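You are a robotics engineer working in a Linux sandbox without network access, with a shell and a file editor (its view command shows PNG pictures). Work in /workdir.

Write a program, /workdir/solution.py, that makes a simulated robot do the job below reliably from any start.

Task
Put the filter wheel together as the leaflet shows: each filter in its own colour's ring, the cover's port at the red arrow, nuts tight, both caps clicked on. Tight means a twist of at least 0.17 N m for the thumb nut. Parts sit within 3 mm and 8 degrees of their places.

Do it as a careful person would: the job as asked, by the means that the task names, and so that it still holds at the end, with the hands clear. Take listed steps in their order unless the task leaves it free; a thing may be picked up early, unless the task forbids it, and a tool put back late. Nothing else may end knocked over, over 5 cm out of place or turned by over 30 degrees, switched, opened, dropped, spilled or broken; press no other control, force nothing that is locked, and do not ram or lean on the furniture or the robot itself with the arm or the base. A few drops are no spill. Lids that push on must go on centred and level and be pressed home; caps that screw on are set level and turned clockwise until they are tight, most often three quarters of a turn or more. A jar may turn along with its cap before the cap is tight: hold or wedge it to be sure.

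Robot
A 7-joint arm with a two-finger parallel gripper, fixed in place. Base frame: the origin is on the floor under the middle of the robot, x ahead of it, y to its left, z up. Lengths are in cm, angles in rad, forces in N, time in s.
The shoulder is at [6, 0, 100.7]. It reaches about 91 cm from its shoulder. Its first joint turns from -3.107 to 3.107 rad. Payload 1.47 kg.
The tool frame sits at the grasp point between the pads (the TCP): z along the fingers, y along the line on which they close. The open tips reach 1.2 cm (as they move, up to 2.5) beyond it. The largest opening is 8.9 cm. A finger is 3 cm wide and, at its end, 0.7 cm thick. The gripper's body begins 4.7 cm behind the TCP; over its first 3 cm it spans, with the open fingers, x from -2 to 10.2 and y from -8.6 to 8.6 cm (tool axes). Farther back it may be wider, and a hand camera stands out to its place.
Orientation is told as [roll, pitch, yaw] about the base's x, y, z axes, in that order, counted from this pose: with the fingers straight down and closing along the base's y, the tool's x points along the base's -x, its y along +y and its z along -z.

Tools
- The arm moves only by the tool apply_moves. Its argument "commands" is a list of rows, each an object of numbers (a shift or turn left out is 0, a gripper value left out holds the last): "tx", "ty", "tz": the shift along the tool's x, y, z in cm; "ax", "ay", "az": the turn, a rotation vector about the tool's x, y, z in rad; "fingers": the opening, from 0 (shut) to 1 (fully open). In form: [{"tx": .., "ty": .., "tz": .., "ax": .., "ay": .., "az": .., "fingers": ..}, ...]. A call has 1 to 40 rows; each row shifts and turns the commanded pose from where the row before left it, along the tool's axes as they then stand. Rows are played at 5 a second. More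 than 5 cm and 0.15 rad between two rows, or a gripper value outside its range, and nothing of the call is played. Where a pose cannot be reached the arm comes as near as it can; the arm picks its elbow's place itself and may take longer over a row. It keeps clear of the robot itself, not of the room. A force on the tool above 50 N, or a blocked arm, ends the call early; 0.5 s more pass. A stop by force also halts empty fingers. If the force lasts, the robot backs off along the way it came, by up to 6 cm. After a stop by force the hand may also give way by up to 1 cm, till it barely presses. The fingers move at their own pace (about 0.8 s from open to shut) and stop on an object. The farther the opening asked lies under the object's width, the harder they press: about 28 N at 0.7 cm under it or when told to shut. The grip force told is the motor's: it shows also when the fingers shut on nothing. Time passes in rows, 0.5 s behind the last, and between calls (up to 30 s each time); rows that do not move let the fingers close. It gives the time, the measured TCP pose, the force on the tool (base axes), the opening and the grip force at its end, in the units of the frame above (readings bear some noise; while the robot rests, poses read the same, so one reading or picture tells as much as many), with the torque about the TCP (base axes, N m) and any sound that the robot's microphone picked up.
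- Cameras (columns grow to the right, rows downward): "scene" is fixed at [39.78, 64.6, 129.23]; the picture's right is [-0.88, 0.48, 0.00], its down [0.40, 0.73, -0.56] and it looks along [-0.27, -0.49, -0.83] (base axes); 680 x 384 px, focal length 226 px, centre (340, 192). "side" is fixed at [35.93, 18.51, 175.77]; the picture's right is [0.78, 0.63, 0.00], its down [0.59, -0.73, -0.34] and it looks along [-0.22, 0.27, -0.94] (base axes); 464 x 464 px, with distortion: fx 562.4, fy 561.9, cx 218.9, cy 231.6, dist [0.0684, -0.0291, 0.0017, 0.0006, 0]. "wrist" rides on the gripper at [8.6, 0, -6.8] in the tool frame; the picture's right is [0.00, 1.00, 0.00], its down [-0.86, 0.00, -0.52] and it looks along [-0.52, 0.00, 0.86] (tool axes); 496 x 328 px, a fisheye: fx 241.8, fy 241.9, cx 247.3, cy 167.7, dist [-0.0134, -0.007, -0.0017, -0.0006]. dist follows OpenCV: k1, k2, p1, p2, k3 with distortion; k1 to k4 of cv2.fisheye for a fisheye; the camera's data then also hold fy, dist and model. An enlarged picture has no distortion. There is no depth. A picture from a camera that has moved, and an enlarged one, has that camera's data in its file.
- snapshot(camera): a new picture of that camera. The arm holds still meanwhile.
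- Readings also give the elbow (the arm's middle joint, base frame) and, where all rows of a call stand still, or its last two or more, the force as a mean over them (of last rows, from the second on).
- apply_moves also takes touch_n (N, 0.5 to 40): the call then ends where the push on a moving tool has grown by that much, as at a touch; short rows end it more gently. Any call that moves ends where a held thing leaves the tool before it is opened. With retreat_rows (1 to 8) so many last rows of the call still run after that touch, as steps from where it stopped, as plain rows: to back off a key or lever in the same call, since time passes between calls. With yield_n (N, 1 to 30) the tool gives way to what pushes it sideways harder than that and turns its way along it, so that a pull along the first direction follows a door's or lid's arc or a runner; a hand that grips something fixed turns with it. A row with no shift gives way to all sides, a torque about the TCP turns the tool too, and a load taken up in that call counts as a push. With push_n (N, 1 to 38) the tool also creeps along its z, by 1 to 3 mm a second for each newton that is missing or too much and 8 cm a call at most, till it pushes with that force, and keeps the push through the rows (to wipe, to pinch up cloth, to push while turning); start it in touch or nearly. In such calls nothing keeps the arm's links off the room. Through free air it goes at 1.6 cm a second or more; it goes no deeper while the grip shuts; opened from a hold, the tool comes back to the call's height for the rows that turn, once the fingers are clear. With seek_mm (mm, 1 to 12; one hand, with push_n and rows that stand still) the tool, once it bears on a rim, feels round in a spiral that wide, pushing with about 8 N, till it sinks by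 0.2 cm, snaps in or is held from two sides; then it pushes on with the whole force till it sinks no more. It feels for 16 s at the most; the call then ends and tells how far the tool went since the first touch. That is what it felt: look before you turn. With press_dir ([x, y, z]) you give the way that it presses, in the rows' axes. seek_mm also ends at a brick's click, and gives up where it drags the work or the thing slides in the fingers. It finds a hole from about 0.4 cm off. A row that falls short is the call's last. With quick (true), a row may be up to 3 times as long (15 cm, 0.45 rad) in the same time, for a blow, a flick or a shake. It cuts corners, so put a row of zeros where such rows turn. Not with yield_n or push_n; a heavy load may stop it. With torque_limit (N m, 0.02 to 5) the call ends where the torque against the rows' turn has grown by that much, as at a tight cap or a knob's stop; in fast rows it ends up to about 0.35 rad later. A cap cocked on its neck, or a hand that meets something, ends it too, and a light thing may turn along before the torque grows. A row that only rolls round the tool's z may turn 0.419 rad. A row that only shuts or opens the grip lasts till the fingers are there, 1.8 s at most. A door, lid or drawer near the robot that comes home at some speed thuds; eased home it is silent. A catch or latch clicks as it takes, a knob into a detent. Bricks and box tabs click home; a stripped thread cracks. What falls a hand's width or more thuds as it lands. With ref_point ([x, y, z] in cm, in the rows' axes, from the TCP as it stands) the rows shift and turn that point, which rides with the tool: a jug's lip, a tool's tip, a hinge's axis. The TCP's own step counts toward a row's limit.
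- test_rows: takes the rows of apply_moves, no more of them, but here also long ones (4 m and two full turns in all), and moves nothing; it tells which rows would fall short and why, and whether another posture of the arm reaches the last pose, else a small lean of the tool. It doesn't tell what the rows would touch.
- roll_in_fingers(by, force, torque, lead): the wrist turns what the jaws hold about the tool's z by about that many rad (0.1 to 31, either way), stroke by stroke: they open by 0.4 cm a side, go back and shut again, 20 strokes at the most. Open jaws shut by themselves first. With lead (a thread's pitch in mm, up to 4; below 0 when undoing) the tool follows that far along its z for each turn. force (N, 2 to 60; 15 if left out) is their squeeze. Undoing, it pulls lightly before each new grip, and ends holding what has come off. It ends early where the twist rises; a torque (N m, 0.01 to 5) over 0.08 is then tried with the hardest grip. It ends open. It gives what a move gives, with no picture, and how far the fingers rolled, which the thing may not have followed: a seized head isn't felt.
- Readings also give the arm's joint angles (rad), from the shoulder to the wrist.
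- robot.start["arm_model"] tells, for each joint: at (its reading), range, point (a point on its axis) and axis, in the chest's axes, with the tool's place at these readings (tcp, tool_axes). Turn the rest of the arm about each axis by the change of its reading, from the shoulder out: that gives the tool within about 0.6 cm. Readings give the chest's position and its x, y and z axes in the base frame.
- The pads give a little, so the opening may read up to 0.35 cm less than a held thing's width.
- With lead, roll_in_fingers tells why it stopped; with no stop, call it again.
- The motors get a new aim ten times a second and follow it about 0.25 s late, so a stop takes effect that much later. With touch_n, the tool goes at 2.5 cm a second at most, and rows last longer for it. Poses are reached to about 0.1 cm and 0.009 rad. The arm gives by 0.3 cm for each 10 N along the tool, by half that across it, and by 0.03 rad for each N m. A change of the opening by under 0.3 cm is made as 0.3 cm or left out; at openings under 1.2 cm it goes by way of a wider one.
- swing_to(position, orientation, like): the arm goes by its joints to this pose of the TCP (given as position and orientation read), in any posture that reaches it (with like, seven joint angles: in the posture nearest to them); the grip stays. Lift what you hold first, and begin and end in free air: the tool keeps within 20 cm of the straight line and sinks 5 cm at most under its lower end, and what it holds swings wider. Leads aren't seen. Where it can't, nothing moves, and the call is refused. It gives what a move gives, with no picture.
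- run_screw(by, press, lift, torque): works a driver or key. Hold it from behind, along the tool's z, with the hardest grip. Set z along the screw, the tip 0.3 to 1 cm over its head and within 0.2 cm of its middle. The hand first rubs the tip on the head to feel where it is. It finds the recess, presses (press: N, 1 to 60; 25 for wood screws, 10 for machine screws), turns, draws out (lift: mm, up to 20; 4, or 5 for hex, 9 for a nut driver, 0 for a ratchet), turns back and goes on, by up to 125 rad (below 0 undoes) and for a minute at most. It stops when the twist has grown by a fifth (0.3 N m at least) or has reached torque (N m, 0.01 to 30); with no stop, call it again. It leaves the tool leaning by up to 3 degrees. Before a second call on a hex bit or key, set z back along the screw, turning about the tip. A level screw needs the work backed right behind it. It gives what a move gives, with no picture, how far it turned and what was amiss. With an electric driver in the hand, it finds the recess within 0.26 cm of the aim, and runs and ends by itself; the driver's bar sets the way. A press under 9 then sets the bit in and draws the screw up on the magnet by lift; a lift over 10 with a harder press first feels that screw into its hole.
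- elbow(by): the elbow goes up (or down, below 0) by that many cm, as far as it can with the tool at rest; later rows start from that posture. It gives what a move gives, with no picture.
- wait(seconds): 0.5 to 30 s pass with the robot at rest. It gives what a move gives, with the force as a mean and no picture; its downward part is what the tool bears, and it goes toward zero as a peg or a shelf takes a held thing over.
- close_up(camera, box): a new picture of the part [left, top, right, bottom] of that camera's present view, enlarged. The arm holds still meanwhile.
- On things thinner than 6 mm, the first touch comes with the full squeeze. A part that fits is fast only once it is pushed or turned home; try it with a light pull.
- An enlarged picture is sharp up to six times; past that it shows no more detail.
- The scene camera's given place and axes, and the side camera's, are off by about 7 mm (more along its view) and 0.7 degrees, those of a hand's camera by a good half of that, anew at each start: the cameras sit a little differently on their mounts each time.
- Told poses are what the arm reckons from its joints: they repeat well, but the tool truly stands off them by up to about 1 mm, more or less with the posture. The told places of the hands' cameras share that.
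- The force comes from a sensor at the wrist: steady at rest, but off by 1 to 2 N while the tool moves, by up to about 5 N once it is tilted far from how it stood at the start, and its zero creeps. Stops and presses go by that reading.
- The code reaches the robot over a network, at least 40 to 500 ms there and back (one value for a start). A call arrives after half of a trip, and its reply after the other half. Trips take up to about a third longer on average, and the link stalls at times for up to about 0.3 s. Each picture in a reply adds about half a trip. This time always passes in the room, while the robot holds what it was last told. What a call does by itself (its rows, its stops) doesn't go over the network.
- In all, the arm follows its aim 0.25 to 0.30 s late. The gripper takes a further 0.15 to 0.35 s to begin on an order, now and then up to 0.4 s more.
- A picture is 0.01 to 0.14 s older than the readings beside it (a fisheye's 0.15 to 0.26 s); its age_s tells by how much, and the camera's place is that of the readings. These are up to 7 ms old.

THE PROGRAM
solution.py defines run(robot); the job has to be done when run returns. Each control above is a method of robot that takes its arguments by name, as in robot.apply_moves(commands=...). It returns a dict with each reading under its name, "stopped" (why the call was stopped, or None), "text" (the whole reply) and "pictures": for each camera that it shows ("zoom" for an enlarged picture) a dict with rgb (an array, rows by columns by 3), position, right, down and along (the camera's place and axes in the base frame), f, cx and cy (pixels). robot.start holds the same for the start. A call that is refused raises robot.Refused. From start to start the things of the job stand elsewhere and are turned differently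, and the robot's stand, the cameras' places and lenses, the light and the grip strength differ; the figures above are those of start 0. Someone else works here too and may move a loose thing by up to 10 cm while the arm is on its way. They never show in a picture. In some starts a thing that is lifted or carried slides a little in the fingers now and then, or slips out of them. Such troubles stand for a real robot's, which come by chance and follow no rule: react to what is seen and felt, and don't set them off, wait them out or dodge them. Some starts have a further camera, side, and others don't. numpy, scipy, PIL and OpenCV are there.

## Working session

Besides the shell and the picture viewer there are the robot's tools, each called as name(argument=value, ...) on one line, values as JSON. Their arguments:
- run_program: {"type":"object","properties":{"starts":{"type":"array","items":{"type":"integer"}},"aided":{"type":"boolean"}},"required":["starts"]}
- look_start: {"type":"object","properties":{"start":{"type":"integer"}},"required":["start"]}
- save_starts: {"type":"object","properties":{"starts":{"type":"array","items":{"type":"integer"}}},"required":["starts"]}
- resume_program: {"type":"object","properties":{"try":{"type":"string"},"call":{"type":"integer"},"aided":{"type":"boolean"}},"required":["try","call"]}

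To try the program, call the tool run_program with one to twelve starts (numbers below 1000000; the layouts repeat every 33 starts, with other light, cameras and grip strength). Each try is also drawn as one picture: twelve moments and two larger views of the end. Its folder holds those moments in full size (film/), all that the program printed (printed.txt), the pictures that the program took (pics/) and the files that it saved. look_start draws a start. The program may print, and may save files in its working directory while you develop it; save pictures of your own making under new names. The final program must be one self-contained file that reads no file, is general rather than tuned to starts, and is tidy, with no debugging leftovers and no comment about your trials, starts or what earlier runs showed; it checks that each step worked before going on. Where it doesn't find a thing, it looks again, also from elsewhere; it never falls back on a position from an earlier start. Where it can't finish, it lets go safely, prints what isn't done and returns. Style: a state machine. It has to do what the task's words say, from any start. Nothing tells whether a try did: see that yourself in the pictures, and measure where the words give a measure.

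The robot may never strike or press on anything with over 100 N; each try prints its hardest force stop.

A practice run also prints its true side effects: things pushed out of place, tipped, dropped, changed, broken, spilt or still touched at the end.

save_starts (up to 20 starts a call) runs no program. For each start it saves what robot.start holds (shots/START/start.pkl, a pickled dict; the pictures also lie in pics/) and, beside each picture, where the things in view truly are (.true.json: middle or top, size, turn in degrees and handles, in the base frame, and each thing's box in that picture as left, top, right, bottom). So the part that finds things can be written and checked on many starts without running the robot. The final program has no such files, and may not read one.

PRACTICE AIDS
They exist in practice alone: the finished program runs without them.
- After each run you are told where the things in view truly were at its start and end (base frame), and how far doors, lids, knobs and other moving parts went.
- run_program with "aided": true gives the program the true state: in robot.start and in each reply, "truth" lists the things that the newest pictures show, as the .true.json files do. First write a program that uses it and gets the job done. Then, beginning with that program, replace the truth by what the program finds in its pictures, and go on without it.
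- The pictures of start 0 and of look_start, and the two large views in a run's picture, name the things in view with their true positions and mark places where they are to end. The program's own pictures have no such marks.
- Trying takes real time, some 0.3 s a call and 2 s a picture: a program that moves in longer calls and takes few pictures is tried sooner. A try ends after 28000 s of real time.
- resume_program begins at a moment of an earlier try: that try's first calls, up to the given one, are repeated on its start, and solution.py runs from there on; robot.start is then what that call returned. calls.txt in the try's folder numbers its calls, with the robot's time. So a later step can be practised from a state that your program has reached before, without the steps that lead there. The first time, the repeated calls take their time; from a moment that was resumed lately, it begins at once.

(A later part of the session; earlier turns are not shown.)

```bash
cd /workdir; cat src/50_bench.py
```

```text
# --------------------------------------------------------------------- bench

class Part:
    """A part of the kit, where it last rested, and whether it is taken to be there still."""

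    def __init__(self, kind, pose, colour=None):
        self.kind, self.pose, self.colour = kind, pose, colour
        self.there, self.mounted = True, False

    @property
    def tipped(self):
        return self.pose.tilt > 0.15


class Bench:
    """What is known of the bench: its height, the parts, the leaflet, and the spots where things have stood."""

    def __init__(self):
        self.height, self.leaflet, self.parts, self.spots = None, None, [], []

    def all(self, kind):
        return [part for part in self.parts if part.kind is kind]

    def the(self, kind):
        return self.all(kind)[0]

    @property
    def known(self):
        return [part for part in self.parts if (self.the(BASE) if part.mounted else part).there]

    @property
    def mounted(self):
        return [part for part in self.parts if part.mounted]

    @property
    def large(self):
        return [part for part in self.parts if not part.kind.is_round]

    @property
    def incomplete(self):
        """Whether some of the small parts have never been seen."""
        return any(len(self.all(kind)) < KIT[kind] for kind in SMALL)

    def lacks(self, kind):
        return sum(part.there for part in self.all(kind)) < KIT[kind]

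    def askew(self, part):
        """Whether a small part is tipped over, or a large one does not lie flat on the bench."""
        return part.tipped or not part.kind.is_round and (part.pose.tilt > 0.03 or part.pose.p[2] > self.height + 1)

    def obstacles(self, *without):
        things = [(part.kind.shape, part.pose) for part in self.known if part not in without]
        return things + ([(LEAFLET, self.leaflet)] if self.leaflet else [])

    def clearance(self, points, *without):
        """For each point, how far it is from the nearest thing."""
        room = np.full(points.shape[:-1], np.inf)
        for shape, pose in self.obstacles(*without):
            room = np.minimum(room, shape.distance(pose.inv(points)))
        return room

    def sight_end(self, eye, place):
        """Where the line from `eye` to a place on the bench first meets something."""
        sight = np.linspace(eye, place, 300)
        return sight[np.argmax((self.clearance(sight) < 0) | (sight[:, 2] < self.height + 0.01))]

    def floors(self, height, offsets):
        """Heights near the one given on which a part may rest; close to the bench, there is only that."""
        heights = height + offsets
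        return heights[heights > self.height - 0.3] if height > self.height + 0.5 else np.array([self.height])

    @property
    def top(self):
        """The height of the highest part."""
        return max([self.height + STUD_TOP] + [part.pose(part.kind.outline)[:, 2].max() for part in self.parts])

    def assembly(self):
        """The base with all that is mounted on it, as it shows from above."""
        base = self.the(BASE).pose
        shape = sum((part.kind.shape.at(base.inv @ part.pose) for part in self.mounted), BASE.shape + Shape())
        shape.rows = shape.rows[~shape.hides(shape.points, 100 * UP, -0.03)]
        return shape

    def note(self, kind, pose, colour=None):
        """Keeps a part that was seen: a new one, or one that was missing. Filters are told apart by their colours."""
        def unlikeness(part):
            return 0.1 * part.there + (np.linalg.norm(part.colour - colour) if kind is FILTER else 0)

        loose = [part for part in self.all(kind) if not part.mounted]
        if len(self.all(kind)) < KIT[kind]:
            self.parts.append(Part(kind, pose, colour))
            self.spots.append(pose.p)
        elif loose and not min(loose, key=unlikeness).there:
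            self.move(min(loose, key=unlikeness), pose)

    def note_leaflet(self, pose, eye):
        """Keeps the leaflet's pose, and forgets what were only its drawings of small parts."""
        self.leaflet = pose
        real = ~LEAFLET.hides(pose.inv(self.spots), pose.inv(eye), 0.0) | [part in self.large for part in self.parts]
        self.parts, self.spots = (list(itertools.compress(items, real)) for items in (self.parts, self.spots))

    def move(self, part, pose):
        """Sets a part's pose; what is mounted goes along with the base."""
        for other in self.mounted if part.kind is BASE else ():
            other.pose = pose @ part.pose.inv @ other.pose
        part.pose, part.there = pose, True

    def shift_assembly(self, by):
        self.move(self.the(BASE), self.the(BASE).pose.shifted(by))


class Scout:
    """Finds things with the hand's camera, and takes the hand across the bench without touching them."""

    LOOKOUT_RISE = 17.0  # of the camera, above the shoulder
    CIRCLE_HEIGHT = 1.3  # at which the tops of the small parts are sought
    MIDDLE_HEIGHT = 0.9  # of a small part above what it lies on, whichever way up
    NEAREST, FARTHEST = 28.0, 86.0  # from the shoulder, for a part that the hand can still take
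    HEADROOM = 2.5  # above the highest part, for the empty hand
    CARRY_HEIGHT, CARRY_MARGIN = 2.0, 1.2  # of a load, above the bench and from other things

    def __init__(self, arm, camera, bench):
        self.arm, self.camera, self.bench = arm, camera, bench
        self.first_bearing = arm.bearing(arm.tool.p)

    # ---- moving about

    def cruise_height(self, load=None):
        """The tool's height at which the fingers, or the points of its load, pass over every part."""
        hang = 2.5 if load is None else max(2.5, load[:, 2].max())
        return self.bench.top + self.HEADROOM + hang

    def detour(self, start, goal, outline):
        """Waypoints from start to goal that keep `outline` (tool's frame) off the leaflet."""
        if self.bench.leaflet is None:
            return [start, goal]
        arm = self.arm
        inner = arm.point(42.0, (arm.bearing(start.p) + arm.bearing(goal.p)) / 2, max(start.p[2], goal.p[2]))
        ways = [[], [Pose(start.p, goal.R)], [Pose(goal.p, start.R)], [Pose(inner, start.R), Pose(inner, goal.R)]]

        def room(poses):
            return LEAFLET.distance(self.bench.leaflet.inv(np.concatenate([pose(outline) for pose in poses]))).min()

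        enough = min(3.0, room([start, goal]) - 0.1)
        return [start, *max(ways, key=lambda way: min(enough, room(arm.path([*way, goal], 5.0, 0.3, start)))), goal]

    def route(self, goal, load=None, start=None):
        """Waypoints to `goal`: up, across, and no further down than the cruise height."""
        ends = (pose.at_height(max(pose.p[2], self.cruise_height(load))) for pose in (start or self.arm.aim, goal))
        return self.detour(*ends, hand_outline(6.0) if load is None else np.r_[hand_outline(6.0), load])

    def low_route(self, goal, load):
        """Waypoints that carry a load close above the bench, rising only over what is in the way."""
        outline, start = np.r_[hand_outline(self.arm.opening), load], self.arm.aim
        floor = self.bench.height + self.CARRY_HEIGHT - (load @ start.R.T)[:, 2].min()
        heights = np.arange(floor, self.cruise_height(load), 0.5)
        first, *others = self.detour(start.at_height(floor), goal.at_height(floor), outline)
        poses, needs = self.arm.path(others, 2.0, start=first), []
        for pose in poses:
            points = pose.at_height(0)(outline[(outline @ pose.R.T)[:, 2] < 8]) + heights[:, None, None] * UP
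            needs.append(np.max(heights[self.bench.clearance(points).min(1) < self.CARRY_MARGIN] + 0.5, initial=floor))
        needs[0], needs[-1] = max(needs[0], start.p[2]), max(needs[-1], goal.p[2])
        hill = np.minimum(np.maximum.accumulate(needs), np.maximum.accumulate(needs[::-1])[::-1])
        index = np.arange(len(poses))
        ramps = (hill - 3.0 * np.maximum(np.abs(index[:, None] - index) - 1, 0)).max(1)
        return [pose.at_height(z) for pose, z in zip(poses, ramps)]

    def travel(self, goal, load=None, opening=None):
        self.arm.go(*self.route(goal, load), opening=opening)

    def take_posture(self):
        """High above the bench, swings the elbow to where it has room for all that follows."""
        arm, height = self.arm, self.arm.shoulder[2] + 6
        bearing = np.clip(arm.bearing(arm.tool.p), 0.0, 1.3)
        stage = hand_down(arm.point(46.0, bearing, height), bearing - np.pi)
        arm.move(arm.drawn_in, arm.drawn_in.at_height(max(height, arm.aim.p[2])), stage)
        arm.swing(stage)

    def hover(self, point, height, yaws=(0.0,)):
        """Stands the tool over a point, at the first of the yaws (from the roll-free one) that can be reached."""
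        point = self.arm.within(point + height * UP, 64.0)
        for attempt in range(2):
            for yaw in yaws:
                goal = hand_down(point, self.arm.roll_free_yaw(point) + yaw)
                if self.arm.can_reach(*self.route(goal)):
                    return self.travel(goal)
            if not attempt:
                self.take_posture()
        raise Trouble("the arm cannot get over that place")

    # ---- looking at one thing

    def fit_part(self, view, part, starts, slack, **options):
        return best_fit([view.behind(self.bench.obstacles(part))], part.kind.shape, starts, slack, **options)

    def confirm(self, part, near=False):
        """Takes a close look at where a part should rest and corrects its pose; False if it is not there.

        The arm's reckoning of height drifts across the bench, which only a look from `near` can mend.
        """
        pose, spin = part.pose, 0 if part.kind.is_round and not part.tipped else 0.05
        lean = 0.03 * self.bench.askew(part)
        view = self.camera.close(pose(part.kind.outline))
        ray = view.camera.p - pose(part.kind.middle)
        ray = ray / ray[2]
        rises, give = (np.linspace(-0.4, 0.4, 9), 0.04) if near else ((0.0,), 0.3)
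        wide = (0.35, 0.2, 0.12, 0.08, 0.05)
        for spread, reaches, enough in (((0.0,), wide, 0.85), ((-0.1, 0.0, 0.1), wide[2:], 0.75),
                                        ((-0.4, 0.0, 0.4), wide, 0.55 if part.tipped else 0.62)):
            starts = [pose.shifted([x, y, 0] + rise * ray) for x in spread for y in spread for rise in rises]
            result = self.fit_part(view, part, starts, (1, 1, give, lean, lean, spin), reaches=reaches)
            if result.support > enough:
                self.bench.move(part, result.pose if near else result.pose.shifted((pose.p - result.pose.p)[2] * ray))
                return True
        part.there = False
        return False

    # ---- searching

    def find_height(self, view):
        """Seeks the disc at all distances from the camera, which gives the bench's height."""
        rings = Shape()
        rings.rows = DISC.shape.rows[DISC.shape.points[:, 2] == DISC_TOP]
        yaws = np.radians(np.arange(0, 60, 10))
        shapes = [rings.at(upright((0, 0, 0), yaw)) for yaw in yaws]
        score, place, index = max((locate(view, shapes, view.camera.p - drop * UP, 0.7 * drop, 0.007 * drop)[0]
                                   for drop in 28 * 1.06 ** np.arange(15)), key=lambda peak: peak[0])
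        if score > 0.45:
            pose = fit([view], DISC.shape, upright(place, yaws[index]), (2, 2, 3, 0, 0, 0.2), (0.6, 0.4, 0.3, 0.2)).pose
            result = fit([self.camera.close(pose(DISC.outline))], DISC.shape, pose, (1, 1, 1, 0, 0, 0.1))
            if result.support > 0.65:
                self.bench.height = result.pose.p[2]
                self.bench.note(DISC, result.pose)

    def find_large(self, view, kind):
        """Seeks the base, the disc or the cover; the disc's yaw comes out only to a sixth of a turn."""
        shape, yaws = kind.shape, np.radians(np.arange(0, 60 if kind is DISC else 360, 6))
        if kind is BASE and self.bench.all(BASE):
            shape, yaws = self.bench.assembly(), self.bench.the(BASE).pose.yaw + np.radians(np.arange(-78, 80, 6))
        shapes = [shape.at(upright((0, 0, 0), yaw)) for yaw in yaws]
        centre = np.r_[view.camera.p[:2], self.bench.height]
        for score, place, index in locate(view, shapes, centre, 0.75 * (view.camera.p[2] - centre[2]), 0.4, 3):
            rough = fit([view], shape, upright(place, yaws[index]), (1, 1, 0.2, 0, 0, 0.1), (0.8, 0.5, 0.3, 0.2))
            if score > 0.3 and rough.support > 0.4 and rough.count > 0.4 * len(shape.points):
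                result = fit([self.camera.close(rough.pose(kind.outline))], shape, rough.pose, (1, 1, 0.2, 0, 0, 0.1))
                if result.support > 0.65 and abs(result.pose.p[2] - centre[2]) < 1.0:
                    return self.bench.note(kind, result.pose.at_height(centre[2]))

    def find_leaning(self, view, part):
        """Seeks the disc or the cover round about where it fell, whatever it leans or lies on."""
        kind, centre = part.kind, np.r_[part.pose.p[:2], self.bench.height + 4.0]
        yaws = np.radians(np.arange(0, 60 if kind is DISC else 360, 12))
        starts = locate_leaning(view.behind(self.bench.obstacles()), kind.shape, yaws, centre, 16)
        rough = self.fit_part(view, part, starts, (1, 1, 2, 0.15, 0.15, 0.15), reaches=(0.8, 0.5, 0.3, 0.2))
        if rough.support > 0.5:
            view = self.camera.close(rough.pose(kind.outline))
            result = self.fit_part(view, part, [rough.pose], [1] * 3 + [0.05] * 3)
            if result.support > 0.75:
                self.bench.move(part, result.pose)

    def identify(self, place):
        """Takes a close look at a circle, the top or the foot of something, and keeps that if it is a small part."""
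        view = self.camera.close(place + 3 * DUST_CAP.outline).behind(self.bench.obstacles())
        away = (place - view.camera.p) * [1, 1, 0] * self.CIRCLE_HEIGHT / (view.camera.p - place)[2]
        starts = [Pose(place + share * away + [x, y, 0])
                  for share in (0, 0.5, 1) for x, y in ((0, 0), (0.3, 0), (-0.3, 0), (0, 0.3), (0, -0.3))]
        fits = {kind: best_fit([view], kind.shape, starts, (1, 1, 0.05, 0, 0, 0), reaches=(0.3, 0.2, 0.1))
                for kind in SMALL}
        kind = max(fits, key=lambda kind: fits[kind].support * fits[kind].count ** 0.25)
        pose = fits[kind].pose.at_height(place[2])
        if fits[kind].support > 0.7 and view.sees(pose(kind.outline * [1, 1, 0] + kind.height * UP)).mean() > 0.8:
            self.keep([view], kind, pose)

    def keep(self, views, kind, pose):
        colour = tint_of(views, kind, pose)
        if colour is not None:
            self.bench.note(kind, pose, colour)

    def circles(self, view, kinds):
        """The free places on the bench where the view shows a circle as large as one of those kinds."""
        shapes = [Shape().rim(kind.radius, self.CIRCLE_HEIGHT, count=40) for kind in kinds]
        centre = np.r_[view.camera.p[:2], self.bench.height]
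        drop = view.camera.p[2] - centre[2]
        for score, place, _ in locate(view.behind(self.bench.obstacles()), shapes, centre, 0.75 * drop, drop / 260, 24):
            if score > 0.5 and self.bench.clearance(place + 0.5 * UP) > 0.5:
                yield place

    def colour_spots(self, view, part):
        """The middles of parts that would show as spots of the part's colour, the plainest and nearest first."""
        bench, eye, spots = self.bench, view.camera.p, []
        centre = np.r_[eye[:2], bench.height]
        for score, place, _ in locate_colour(view, part.colour, part.kind.radius, centre, 0.8 * (eye - centre)[2], 14):
            end = bench.sight_end(eye, place)
            if score > 0.08 and bench.clearance(end, *bench.large) > 0.2:
                middle = end + self.MIDDLE_HEIGHT * (eye - end) / (eye - end)[2]
                spots.append((np.linalg.norm((middle - part.pose.p)[:2]) - 30 * score, middle))
        return [middle for _, middle in sorted(spots, key=lambda spot: spot[0])]

    def likely_places(self, view, part):
        """Where a stray part's middle may be, each with the support that a first look must find there.

        Circles and colours do not tell it from the assembly, so that is gone over round the part's last place.
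        """
        bench, lift = self.bench, self.MIDDLE_HEIGHT * UP
        circles = [place + lift for place in self.circles(view, [part.kind])]
        places = [(middle, 0.5) for middle in circles[:2] + self.colour_spots(view, part)[:5]]
        last = np.r_[part.pose.p[:2], bench.height]
        if np.linalg.norm((view.tool.p - last)[:2]) < 10:
            lattice = last + np.r_[[0 * UP], 4.0 * heading(SIXTHS), 6.9 * heading(RING_ANGLES)]
            tops = [bench.sight_end(place + 15 * UP, place) for place in lattice]
            places += [(top + lift, 0.72) for top in tops if 1 < top[2] - bench.height < 14]
        return places

    def find_stray(self, view, part):
        """Seeks a small part that has left its place, however it lies and whatever it lies on."""
        tried = []
        for middle, enough in self.likely_places(view, part):
            if part.there or any(np.linalg.norm(middle - other) < 1.5 for other in tried):
                continue
            if view.sees(middle[None])[0] and self.NEAREST < self.arm.reach(middle) < self.FARTHEST:
                if np.linalg.norm(self.arm.tool.p - view.tool.p) > 1:
                    self.hover(middle, 16.0, (0.0, 1.0, -1.0))
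                self.examine(part.kind, middle, enough)
                tried.append(middle)

    def examine(self, kind, middle, enough):
        """Looks closely at what may be a part of that kind, and then from three sides, and keeps it if it is one."""
        def look(margin):
            view = self.camera.close(middle + Box([-1] * 3, [1] * 3).outline() * (kind.radius + margin))
            return view.behind(self.bench.obstacles())

        floors = self.bench.floors(middle[2] - self.MIDDLE_HEIGHT, np.arange(1.5, -3, -0.5))
        result, views = fit_any_way_up([look(1.8)], kind, middle, floors), []
        if result.support < enough:
            return
        middle = result.pose(kind.middle)
        for yaw in (2.0, 0.0, -2.0):
            self.hover(middle, 0.0, (yaw, yaw / 2, 0.0))
            views.append(look(0.8))
        floors = self.bench.floors(result.pose(kind.outline)[:, 2].min(), np.linspace(-1.2, 1.2, 7))
        result = fit_any_way_up(views, kind, middle, floors)
        pose, middle = result.pose, result.pose(kind.middle)
        if kind is FILTER and pose.tilt > np.pi / 2:  # its two ends are alike
            pose = pose @ kind.end_for_end
        if kind in CAPS:
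            pose = closed_end_as_top(views, kind, pose)
        if result.support > 0.62 and result.count > 130 and self.bench.clearance(middle, *self.bench.large) > 0.3:
            self.keep(views, kind, pose if pose.tilt > 0.15 else Pose(middle - kind.middle))

    def find_leaflet(self, views):
        base, ring = self.bench.the(BASE).pose, heading(np.linspace(0, 2 * np.pi, 60))
        paper = np.concatenate([view.colours(base(7 * ring + BASE_TOP * UP)) for view in views])
        views = [view.behind(self.bench.obstacles()) for view in views]
        bench = np.concatenate([view.colours(base(14 * ring)) for view in views])
        score, pose = locate_leaflet(views, base.p, *(np.median(tint(colours), 0) for colours in (bench, paper)))
        if score > 1.95:
            result = fit(views, LEAFLET, pose, (1, 1, 0, 0, 0, 0.03), (0.8, 0.6, 0.4, 0.3))
            if result.support > 0.5:
                self.bench.note_leaflet(result.pose, views[-1].camera.p)

    def take_stock(self, views):
        """Seeks whatever the kit still lacks in the last of the wide views, taken from where the hand stands."""
        for kind in (BASE, DISC, COVER):
            if self.bench.lacks(kind):
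                self.find_large(views[-1].behind(self.bench.obstacles()), kind)
        if self.bench.leaflet is None and not self.bench.lacks(BASE):
            self.find_leaflet(views)
        if self.bench.incomplete:
            for place in self.circles(views[-1], SMALL):
                if self.bench.incomplete:
                    self.identify(place)
        for part in self.bench.parts:
            if part.kind.is_round and not part.there:
                self.find_stray(views[-1], part)

    def survey(self):
        """Looks the bench over from high up, working outwards from what is known, until nothing is missing."""
        bench, arm, views = self.bench, self.arm, []
        for sweep, reach in enumerate((52.0, 59.0, 42.0)):
            bearings = self.first_bearing + np.radians(np.arange(-150, 151, 30) + 10 * sweep)
            left = list(bearings[np.abs(bearings) < 2.1])
            while left and (any(map(bench.lacks, KIT)) or (bench.leaflet is None and len(views) < 6)):
                seen = [arm.bearing(spot) for spot in bench.spots]
                bearing = left.pop(int(np.argmin(np.abs(np.array(left) - np.mean(seen or [self.first_bearing])))))
                if len(seen) > 8 and np.abs(np.array(seen) - bearing).min() > 0.7:
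                    continue
                eye = arm.point(reach, bearing, arm.shoulder[2] + self.LOOKOUT_RISE)
                lookout = self.camera.looking_down(eye, bearing - np.pi / 2)
                way = arm.drawn_in.at_height(max(arm.aim.p[2], lookout.p[2] - 4)), lookout
                if not arm.can_reach(*way):
                    continue
                arm.go(*way)
                views.append(self.camera.wide())
                if bench.height is None:
                    self.find_height(views[-1])
                    if bench.height is None:
                        continue
                    left = [other for other in bearings if other != bearing and abs(other) < 2.1]
                self.take_stock(views)
        return not any(map(bench.lacks, KIT))

    def confirm_neighbours(self, view, place):
        """Makes sure of the loose small parts in view round a place, since a falling part may knock them aside."""
        for part in self.bench.known:
            if part.kind.is_round and not part.mounted and np.linalg.norm((part.pose.p - place)[:2]) < 20:
                if view.behind(self.bench.obstacles(part)).sees(part.pose(part.kind.outline)).all():
                    self.confirm(part)

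    def seek(self, part):
        """Seeks a missing part around its last place, from three sides, and then all over the bench."""
        for yaw in (0.0, 1.6, -1.6):
            self.hover(np.r_[part.pose.p[:2], self.bench.height], 26.0, (yaw, 0.0))
            view = self.camera.wide()
            if yaw and part.kind.is_round:
                self.confirm_neighbours(view, part.pose.p)
            self.take_stock([view])
            if not part.there and part.kind in (DISC, COVER):
                self.find_leaning(view, part)
            if part.there:
                return True
        self.survey()
        return part.there
```

```bash
cd /workdir; cat w/tr.py; grep -n "DROP" runs/032_start26/trace.txt runs/032_start26/printed.txt; wc -l runs/032_start26/trace.txt
```

```text
import sys,re
# usage: tr.py run from to [maxlen] [-j]
run,a,b=sys.argv[1],int(sys.argv[2]),int(sys.argv[3]); n=0
for l in open(f'/workdir/runs/{run}/trace.txt'):
    m=re.match(r'  #(\d+)',l)
    if m: n=int(m.group(1))
    if a<=n<=b:
        l=l.rstrip()
        if '-j' not in sys.argv: l=re.sub(r' j=\[[^\]]*\]','',l)
        if 'genexpr' in l or '  fit_any_way_up' in l or 'test_rows {}  (' in l or ('close_up' in l and '-p' not in sys.argv) or 'calibrate_on_part' in l or ('identify' in l and float(re.search(r's=([\d.]+)',l).group(1))<0.68): continue
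        l=re.sub(r'stopped in row (\d+): the force on the tool changed.*',r'TOUCH@\1',l); l=re.sub(r' real .*?\)','',l)
        l=re.sub(r' \(\d+s\)$','',l).replace('apply_moves','mv').replace("'",'').replace(', ',',').replace('  ',' ')
        l=re.sub(r'o=\[-?0.00?\d?,-?0.00?\d?,','o=[',l); l=re.sub(r'\{box:.*?\}','',l)
        print(l[:230])
runs/032_start26/trace.txt:187:** DROP filter 2 frac 0.90 row 15/17
runs/032_start26/trace.txt:305:** DROP filter 3 frac 0.80 row 16/18
811 runs/032_start26/trace.txt
```

View /workdir/runs/032_start26/film.png

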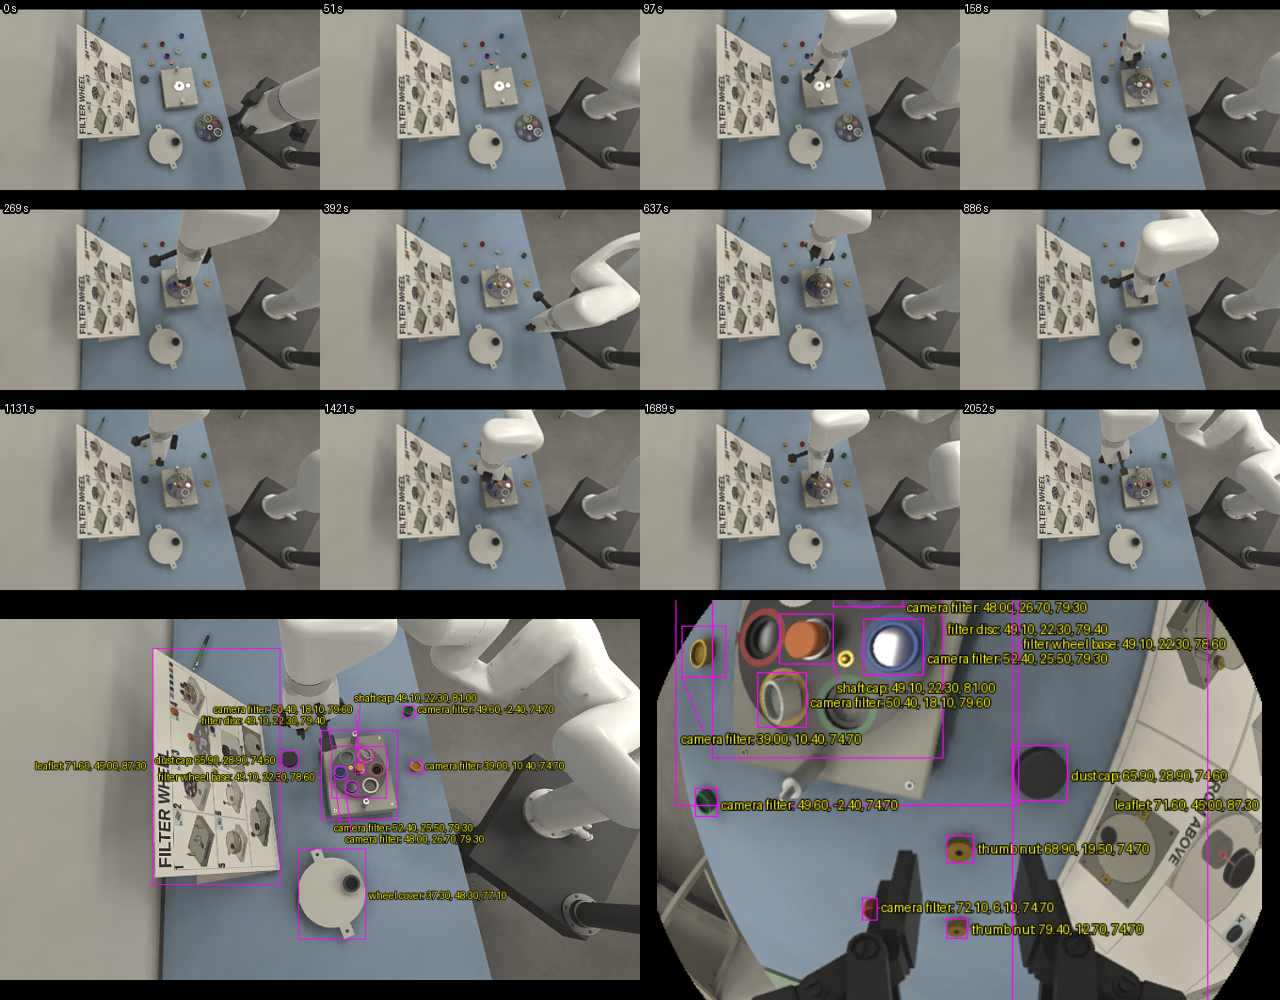

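```bash
cd /workdir; sed -n 305,811p runs/032_start26/trace.txt | grep -v "close_up\|test_rows\|apply_moves\|snapshot\|genexpr" | cut -c1-200 | awk 'NR<=150'
```

```text
** DROP filter 3 frac 0.80 row 16/18
!! TROUBLE the part has slipped out of the fingers
== RECOVER @184 [filter 3] real 725s (calls 546s)
== APPROACH @186 [filter 3] real 728s (calls 549s)
== REVIEW @186 [filter 3] real 728s (calls 549s)
      confirm BASE s=0.79 n=252 p=[49.17 22.33 74.08] yaw=-45.2 tilt=0.000
      confirm BASE s=0.81 n=252 p=[49.16 22.32 74.06] yaw=-45.2 tilt=0.000
== APPROACH @189 [filter 3] real 734s (calls 554s)
== SEARCH @189 [filter 3] real 734s (calls 554s)
      any_way[1] filter from [51.66 30.12 78.73] s=0.71 n=127 mid=[54.12 27.69 78.92] tilt=1.54
      any_way[3] filter from [54.12 27.69 78.92] s=0.46 n=363 mid=[52.93 26.05 80.31] tilt=1.09
      any_way[1] filter from [54.91 17.04 82.88] s=0.72 n=140 mid=[56.84 16.84 85.91] tilt=1.57
      any_way[3] filter from [56.84 16.84 85.91] s=0.40 n=354 mid=[55.63 16.2  84.68] tilt=0.75
      any_way[1] filter from [55.13 17.38 80.26] s=0.74 n=129 mid=[56.03 16.1  81.13] tilt=1.56
      any_way[3] filter from [56.03 16.1  81.13] s=0.32 n=384 mid=[57.44 14.81 82.75] tilt=1.20
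      any_way[1] filter from [57.32 24.79 78.73] s=0.83 n=139 mid=[60.14 26.18 82.99] tilt=1.21
      any_way[3] filter from [60.14 26.18 82.99] s=0.43 n=300 mid=[58.28 24.6  84.31] tilt=1.20
      any_way[1] filter from [46.17 22.75 80.12] s=0.74 n=122 mid=[45.36 23.89 80.23] tilt=0.00
      any_way[3] filter from [45.36 23.89 80.23] s=0.44 n=362 mid=[43.96 23.75 80.16] tilt=1.12
      any_way[1] filter from [50.17 22.75 81.38] s=0.54 n=142 mid=[50.4  22.55 84.8 ] tilt=1.15
      any_way[1] filter from [48.17 26.21 80.98] s=0.61 n=123 mid=[45.48 24.14 80.24] tilt=0.01
      any_way[1] filter from [44.17 26.21 80.12] s=0.70 n=123 mid=[45.17 24.11 80.14] tilt=0.03
      any_way[1] filter from [42.17 22.75 78.77] s=0.63 n=142 mid=[41.34 21.01 79.34] tilt=1.09
      any_way[1] filter from [44.17 19.29 80.12] s=0.70 n=134 mid=[43.4  18.67 79.17] tilt=1.15
      any_way[1] filter from [48.17 19.29 80.12] s=0.68 n=144 mid=[45.78 16.97 79.76] tilt=1.06
      any_way[1] filter from [52.15 26.2  80.98] s=0.75 n=121 mid=[52.76 26.25 81.38] tilt=0.46
      any_way[3] filter from [52.76 26.25 81.38] s=0.57 n=288 mid=[52.49 25.7  79.72] tilt=0.04
      any_way[1] filter from [46.17 29.65 78.77] s=0.67 n=123 mid=[48.23 28.01 81.6 ] tilt=0.66
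      any_way[1] filter from [40.19 26.2  78.77] s=0.78 n=123 mid=[42.64 29.   80.66] tilt=1.57
      any_way[3] filter from [42.64 29.   80.66] s=0.37 n=373 mid=[44.45 29.97 81.57] tilt=1.07
      any_way[1] filter from [46.17 15.85 78.77] s=0.70 n=141 mid=[44.11 18.16 79.53] tilt=1.98
      any_way[1] filter from [52.15 19.3  80.12] s=0.68 n=125 mid=[50.64 18.28 80.55] tilt=0.42
      confirm FILTER s=0.98 n=124 p=[38.95 10.38 74.05] yaw=0.0 tilt=0.000
      any_way[1] filter from [44.69 26.95 80.14] s=0.66 n=135 mid=[46.92 28.5  80.39] tilt=1.57
      any_way[3] filter from [46.92 28.5  80.39] s=0.65 n=280 mid=[47.86 26.8  79.64] tilt=0.01
      any_way[1] filter from [50.39 28.09 80.14] s=0.75 n=122 mid=[52.62 26.54 81.74] tilt=0.51
      any_way[3] filter from [52.62 26.54 81.74] s=0.63 n=399 mid=[53.02 26.62 81.96] tilt=1.22
== APPROACH @327 [filter 3] real 1653s (calls 998s)
      confirm FILTER s=0.34 n=100 p=[53.4  27.02 82.72] yaw=112.2 tilt=1.190
      confirm FILTER s=0.39 n=101 p=[52.62 26.05 81.63] yaw=108.0 tilt=1.180
      confirm FILTER s=0.43 n=100 p=[53.2  26.52 82.35] yaw=109.5 tilt=1.173
!! TROUBLE the part is not where it was
== RECOVER @330 [filter 3] real 1676s (calls 1019s)
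== APPROACH @331 [filter 3] real 1678s (calls 1021s)
== SEARCH @331 [filter 3] real 1678s (calls 1021s)
      any_way[1] filter from [49.17 33.92 75.33] s=0.73 n=102 mid=[50.8  32.78 75.51] tilt=1.58
      any_way[3] filter from [50.8  32.78 75.51] s=0.40 n=334 mid=[53.21 31.58 75.4 ] tilt=1.62
      any_way[1] filter from [60.89 22.13 75.77] s=0.80 n=142 mid=[61.3  22.31 78.16] tilt=1.93
      any_way[3] filter from [61.3  22.31 78.16] s=0.48 n=366 mid=[59.56 21.85 78.95] tilt=1.32
      any_way[1] filter from [44.05 21.72 80.13] s=0.65 n=142 mid=[41.59 20.83 79.45] tilt=1.10
      any_way[3] filter from [41.59 20.83 79.45] s=0.45 n=357 mid=[41.47 19.41 78.6 ] tilt=1.60
      any_way[1] filter from [60.57 21.52 78.72] s=0.85 n=145 mid=[61.98 23.88 82.12] tilt=1.91
      any_way[3] filter from [61.98 23.88 82.12] s=0.35 n=398 mid=[62.33 24.14 81.04] tilt=2.06
      any_way[1] filter from [55.28 17.22 82.86] s=0.70 n=141 mid=[56.37 16.37 86.67] tilt=1.57
      any_way[3] filter from [56.37 16.37 86.67] s=0.47 n=312 mid=[55.07 15.28 87.4 ] tilt=0.59
      any_way[1] filter from [52.57 26.17 80.98] s=0.72 n=122 mid=[52.83 26.27 81.45] tilt=0.46
      any_way[3] filter from [52.83 26.27 81.45] s=0.59 n=398 mid=[53.23 26.1  82.56] tilt=1.22
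      any_way[1] filter from [56.57 26.17 78.77] s=0.68 n=117 mid=[54.92 26.92 78.32] tilt=1.16
      any_way[1] filter from [50.57 29.64 78.77] s=0.85 n=145 mid=[53.03 32.49 82.03] tilt=1.87
      any_way[3] filter from [53.03 32.49 82.03] s=0.41 n=399 mid=[52.1  31.35 81.02] tilt=1.51
      any_way[1] filter from [48.57 26.17 80.98] s=0.74 n=119 mid=[48.29 27.33 81.3 ] tilt=0.32
      any_way[3] filter from [48.29 27.33 81.3 ] s=0.56 n=272 mid=[48.03 26.67 79.7 ] tilt=0.06
      any_way[1] filter from [50.57 22.71 80.12] s=0.61 n=123 mid=[53.39 25.77 82.92] tilt=0.36
      any_way[1] filter from [54.57 22.71 80.12] s=0.82 n=102 mid=[53.91 21.51 79.71] tilt=0.01
      any_way[3] filter from [53.91 21.51 79.71] s=0.43 n=319 mid=[53.38 21.16 79.56] tilt=0.67
      any_way[1] filter from [46.59 29.62 78.77] s=0.56 n=122 mid=[45.19 31.26 79.82] tilt=1.67
      any_way[1] filter from [46.59 22.72 80.12] s=0.74 n=122 mid=[45.39 23.89 80.21] tilt=0.01
      any_way[3] filter from [45.39 23.89 80.21] s=0.45 n=367 mid=[43.98 23.75 80.15] tilt=1.12
      any_way[1] filter from [52.57 19.27 80.12] s=0.83 n=104 mid=[53.85 21.31 79.88] tilt=0.03
      any_way[3] filter from [53.85 21.31 79.88] s=0.39 n=379 mid=[53.89 19.74 81.91] tilt=1.06
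      any_way[1] filter from [58.54 22.72 78.77] s=0.86 n=146 mid=[61.27 24.58 82.38] tilt=1.89
      any_way[3] filter from [61.27 24.58 82.38] s=0.45 n=383 mid=[58.85 24.75 81.08] tilt=1.60
      confirm DUST_CAP s=0.94 n=84 p=[65.96 28.91 74.13] yaw=0.0 tilt=0.000
      any_way[1] filter from [50.99 30.43 78.73] s=0.71 n=113 mid=[53.46 28.25 78.83] tilt=1.65
      any_way[3] filter from [53.46 28.25 78.83] s=0.49 n=345 mid=[53.03 26.22 80.2 ] tilt=1.21
      any_way[1] filter from [45.88 19.62 80.15] s=0.65 n=139 mid=[43.6  18.79 79.41] tilt=1.10
      any_way[3] filter from [43.6  18.79 79.41] s=0.44 n=380 mid=[43.78 16.87 80.13] tilt=1.58
      any_way[1] filter from [52.57 26.17 80.98] s=0.76 n=122 mid=[52.83 26.28 81.5 ] tilt=0.48
      any_way[3] filter from [52.83 26.28 81.5 ] s=0.62 n=395 mid=[53.26 26.12 82.32] tilt=1.22
== APPROACH @525 [filter 3] real 2824s (calls 1628s)
      confirm FILTER s=0.30 n=120 p=[53.79 26.71 83.24] yaw=-24.8 tilt=1.289
      confirm FILTER s=0.23 n=102 p=[53.06 25.86 82.25] yaw=-24.4 tilt=1.203
      confirm FILTER s=0.37 n=100 p=[53.49 26.76 82.81] yaw=-21.2 tilt=1.179
!! TROUBLE the part is not where it was
== RECOVER @528 [filter 3] real 2847s (calls 1650s)
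== APPROACH @529 [filter 3] real 2849s (calls 1652s)
== SEARCH @529 [filter 3] real 2849s (calls 1652s)
      any_way[1] filter from [60.71 22.3  76.64] s=0.71 n=150 mid=[60.6  22.71 78.05] tilt=1.56
      any_way[3] filter from [60.6  22.71 78.05] s=0.49 n=391 mid=[59.21 22.06 79.29] tilt=1.33
      any_way[1] filter from [48.67 34.4  75.44] s=0.61 n=105 mid=[49.73 34.23 75.05] tilt=1.20
      any_way[3] filter from [49.73 34.23 75.05] s=0.50 n=223 mid=[49.23 33.93 75.52] tilt=1.59
      any_way[1] filter from [60.47 21.39 78.72] s=0.84 n=146 mid=[62.05 24.15 82.93] tilt=1.91
Traceback (most recent call last):
  File "solution.py", line 2245, in run
    job.run()
    ~~~~~~~^^
  File "solution.py", line 1483, in run
    self.state = getattr(self, self.state.name.lower())()
                 ~~~~~~~~~~~~~~~~~~~~~~~~~~~~~~~~~~~~~~^^
  File "solution.py", line 2222, in g
    try: return f(job,*a,**k)
                ~^^^^^^^^^^^^
  File "solution.py", line 2094, in search
    if not self.scout.seek(part):
           ~~~~~~~~~~~~~~~^^^^^^
  File "solution.py", line 1405, in seek
    self.take_stock([view])
    ~~~~~~~~~~~~~~~^^^^^^^^
  File "solution.py", line 1363, in take_stock
    self.find_stray(views[-1], part)
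    ~~~~~~~~~~~~~~~^^^^^^^^^^^^^^^^^
  File "solution.py", line 1312, in find_stray
    self.examine(part.kind, middle, enough)
    ~~~~~~~~~~~~^^^^^^^^^^^^^^^^^^^^^^^^^^^
  File "solution.py", line 1327, in examine
    self.hover(middle, 0.0, (yaw, yaw / 2, 0.0))
    ~~~~~~~~~~^^^^^^^^^^^^^^^^^^^^^^^^^^^^^^^^^^
  File "solution.py", line 1174, in hover
    if self.arm.can_reach(*self.route(goal)):
       ~~~~~~~~~~~~~~~~~~^^^^^^^^^^^^^^^^^^^
  File "solution.py", line 905, in can_reach
  File "solution.py", line 2161, in call
    if t-_T0>globals().get('CAP',1e9): raise RuntimeError('dev cap')
                                       ^^^^^^^^^^^^^^^^^^^^^^^^^^^^^
RuntimeError: dev cap

END real 3001s calls 560
```

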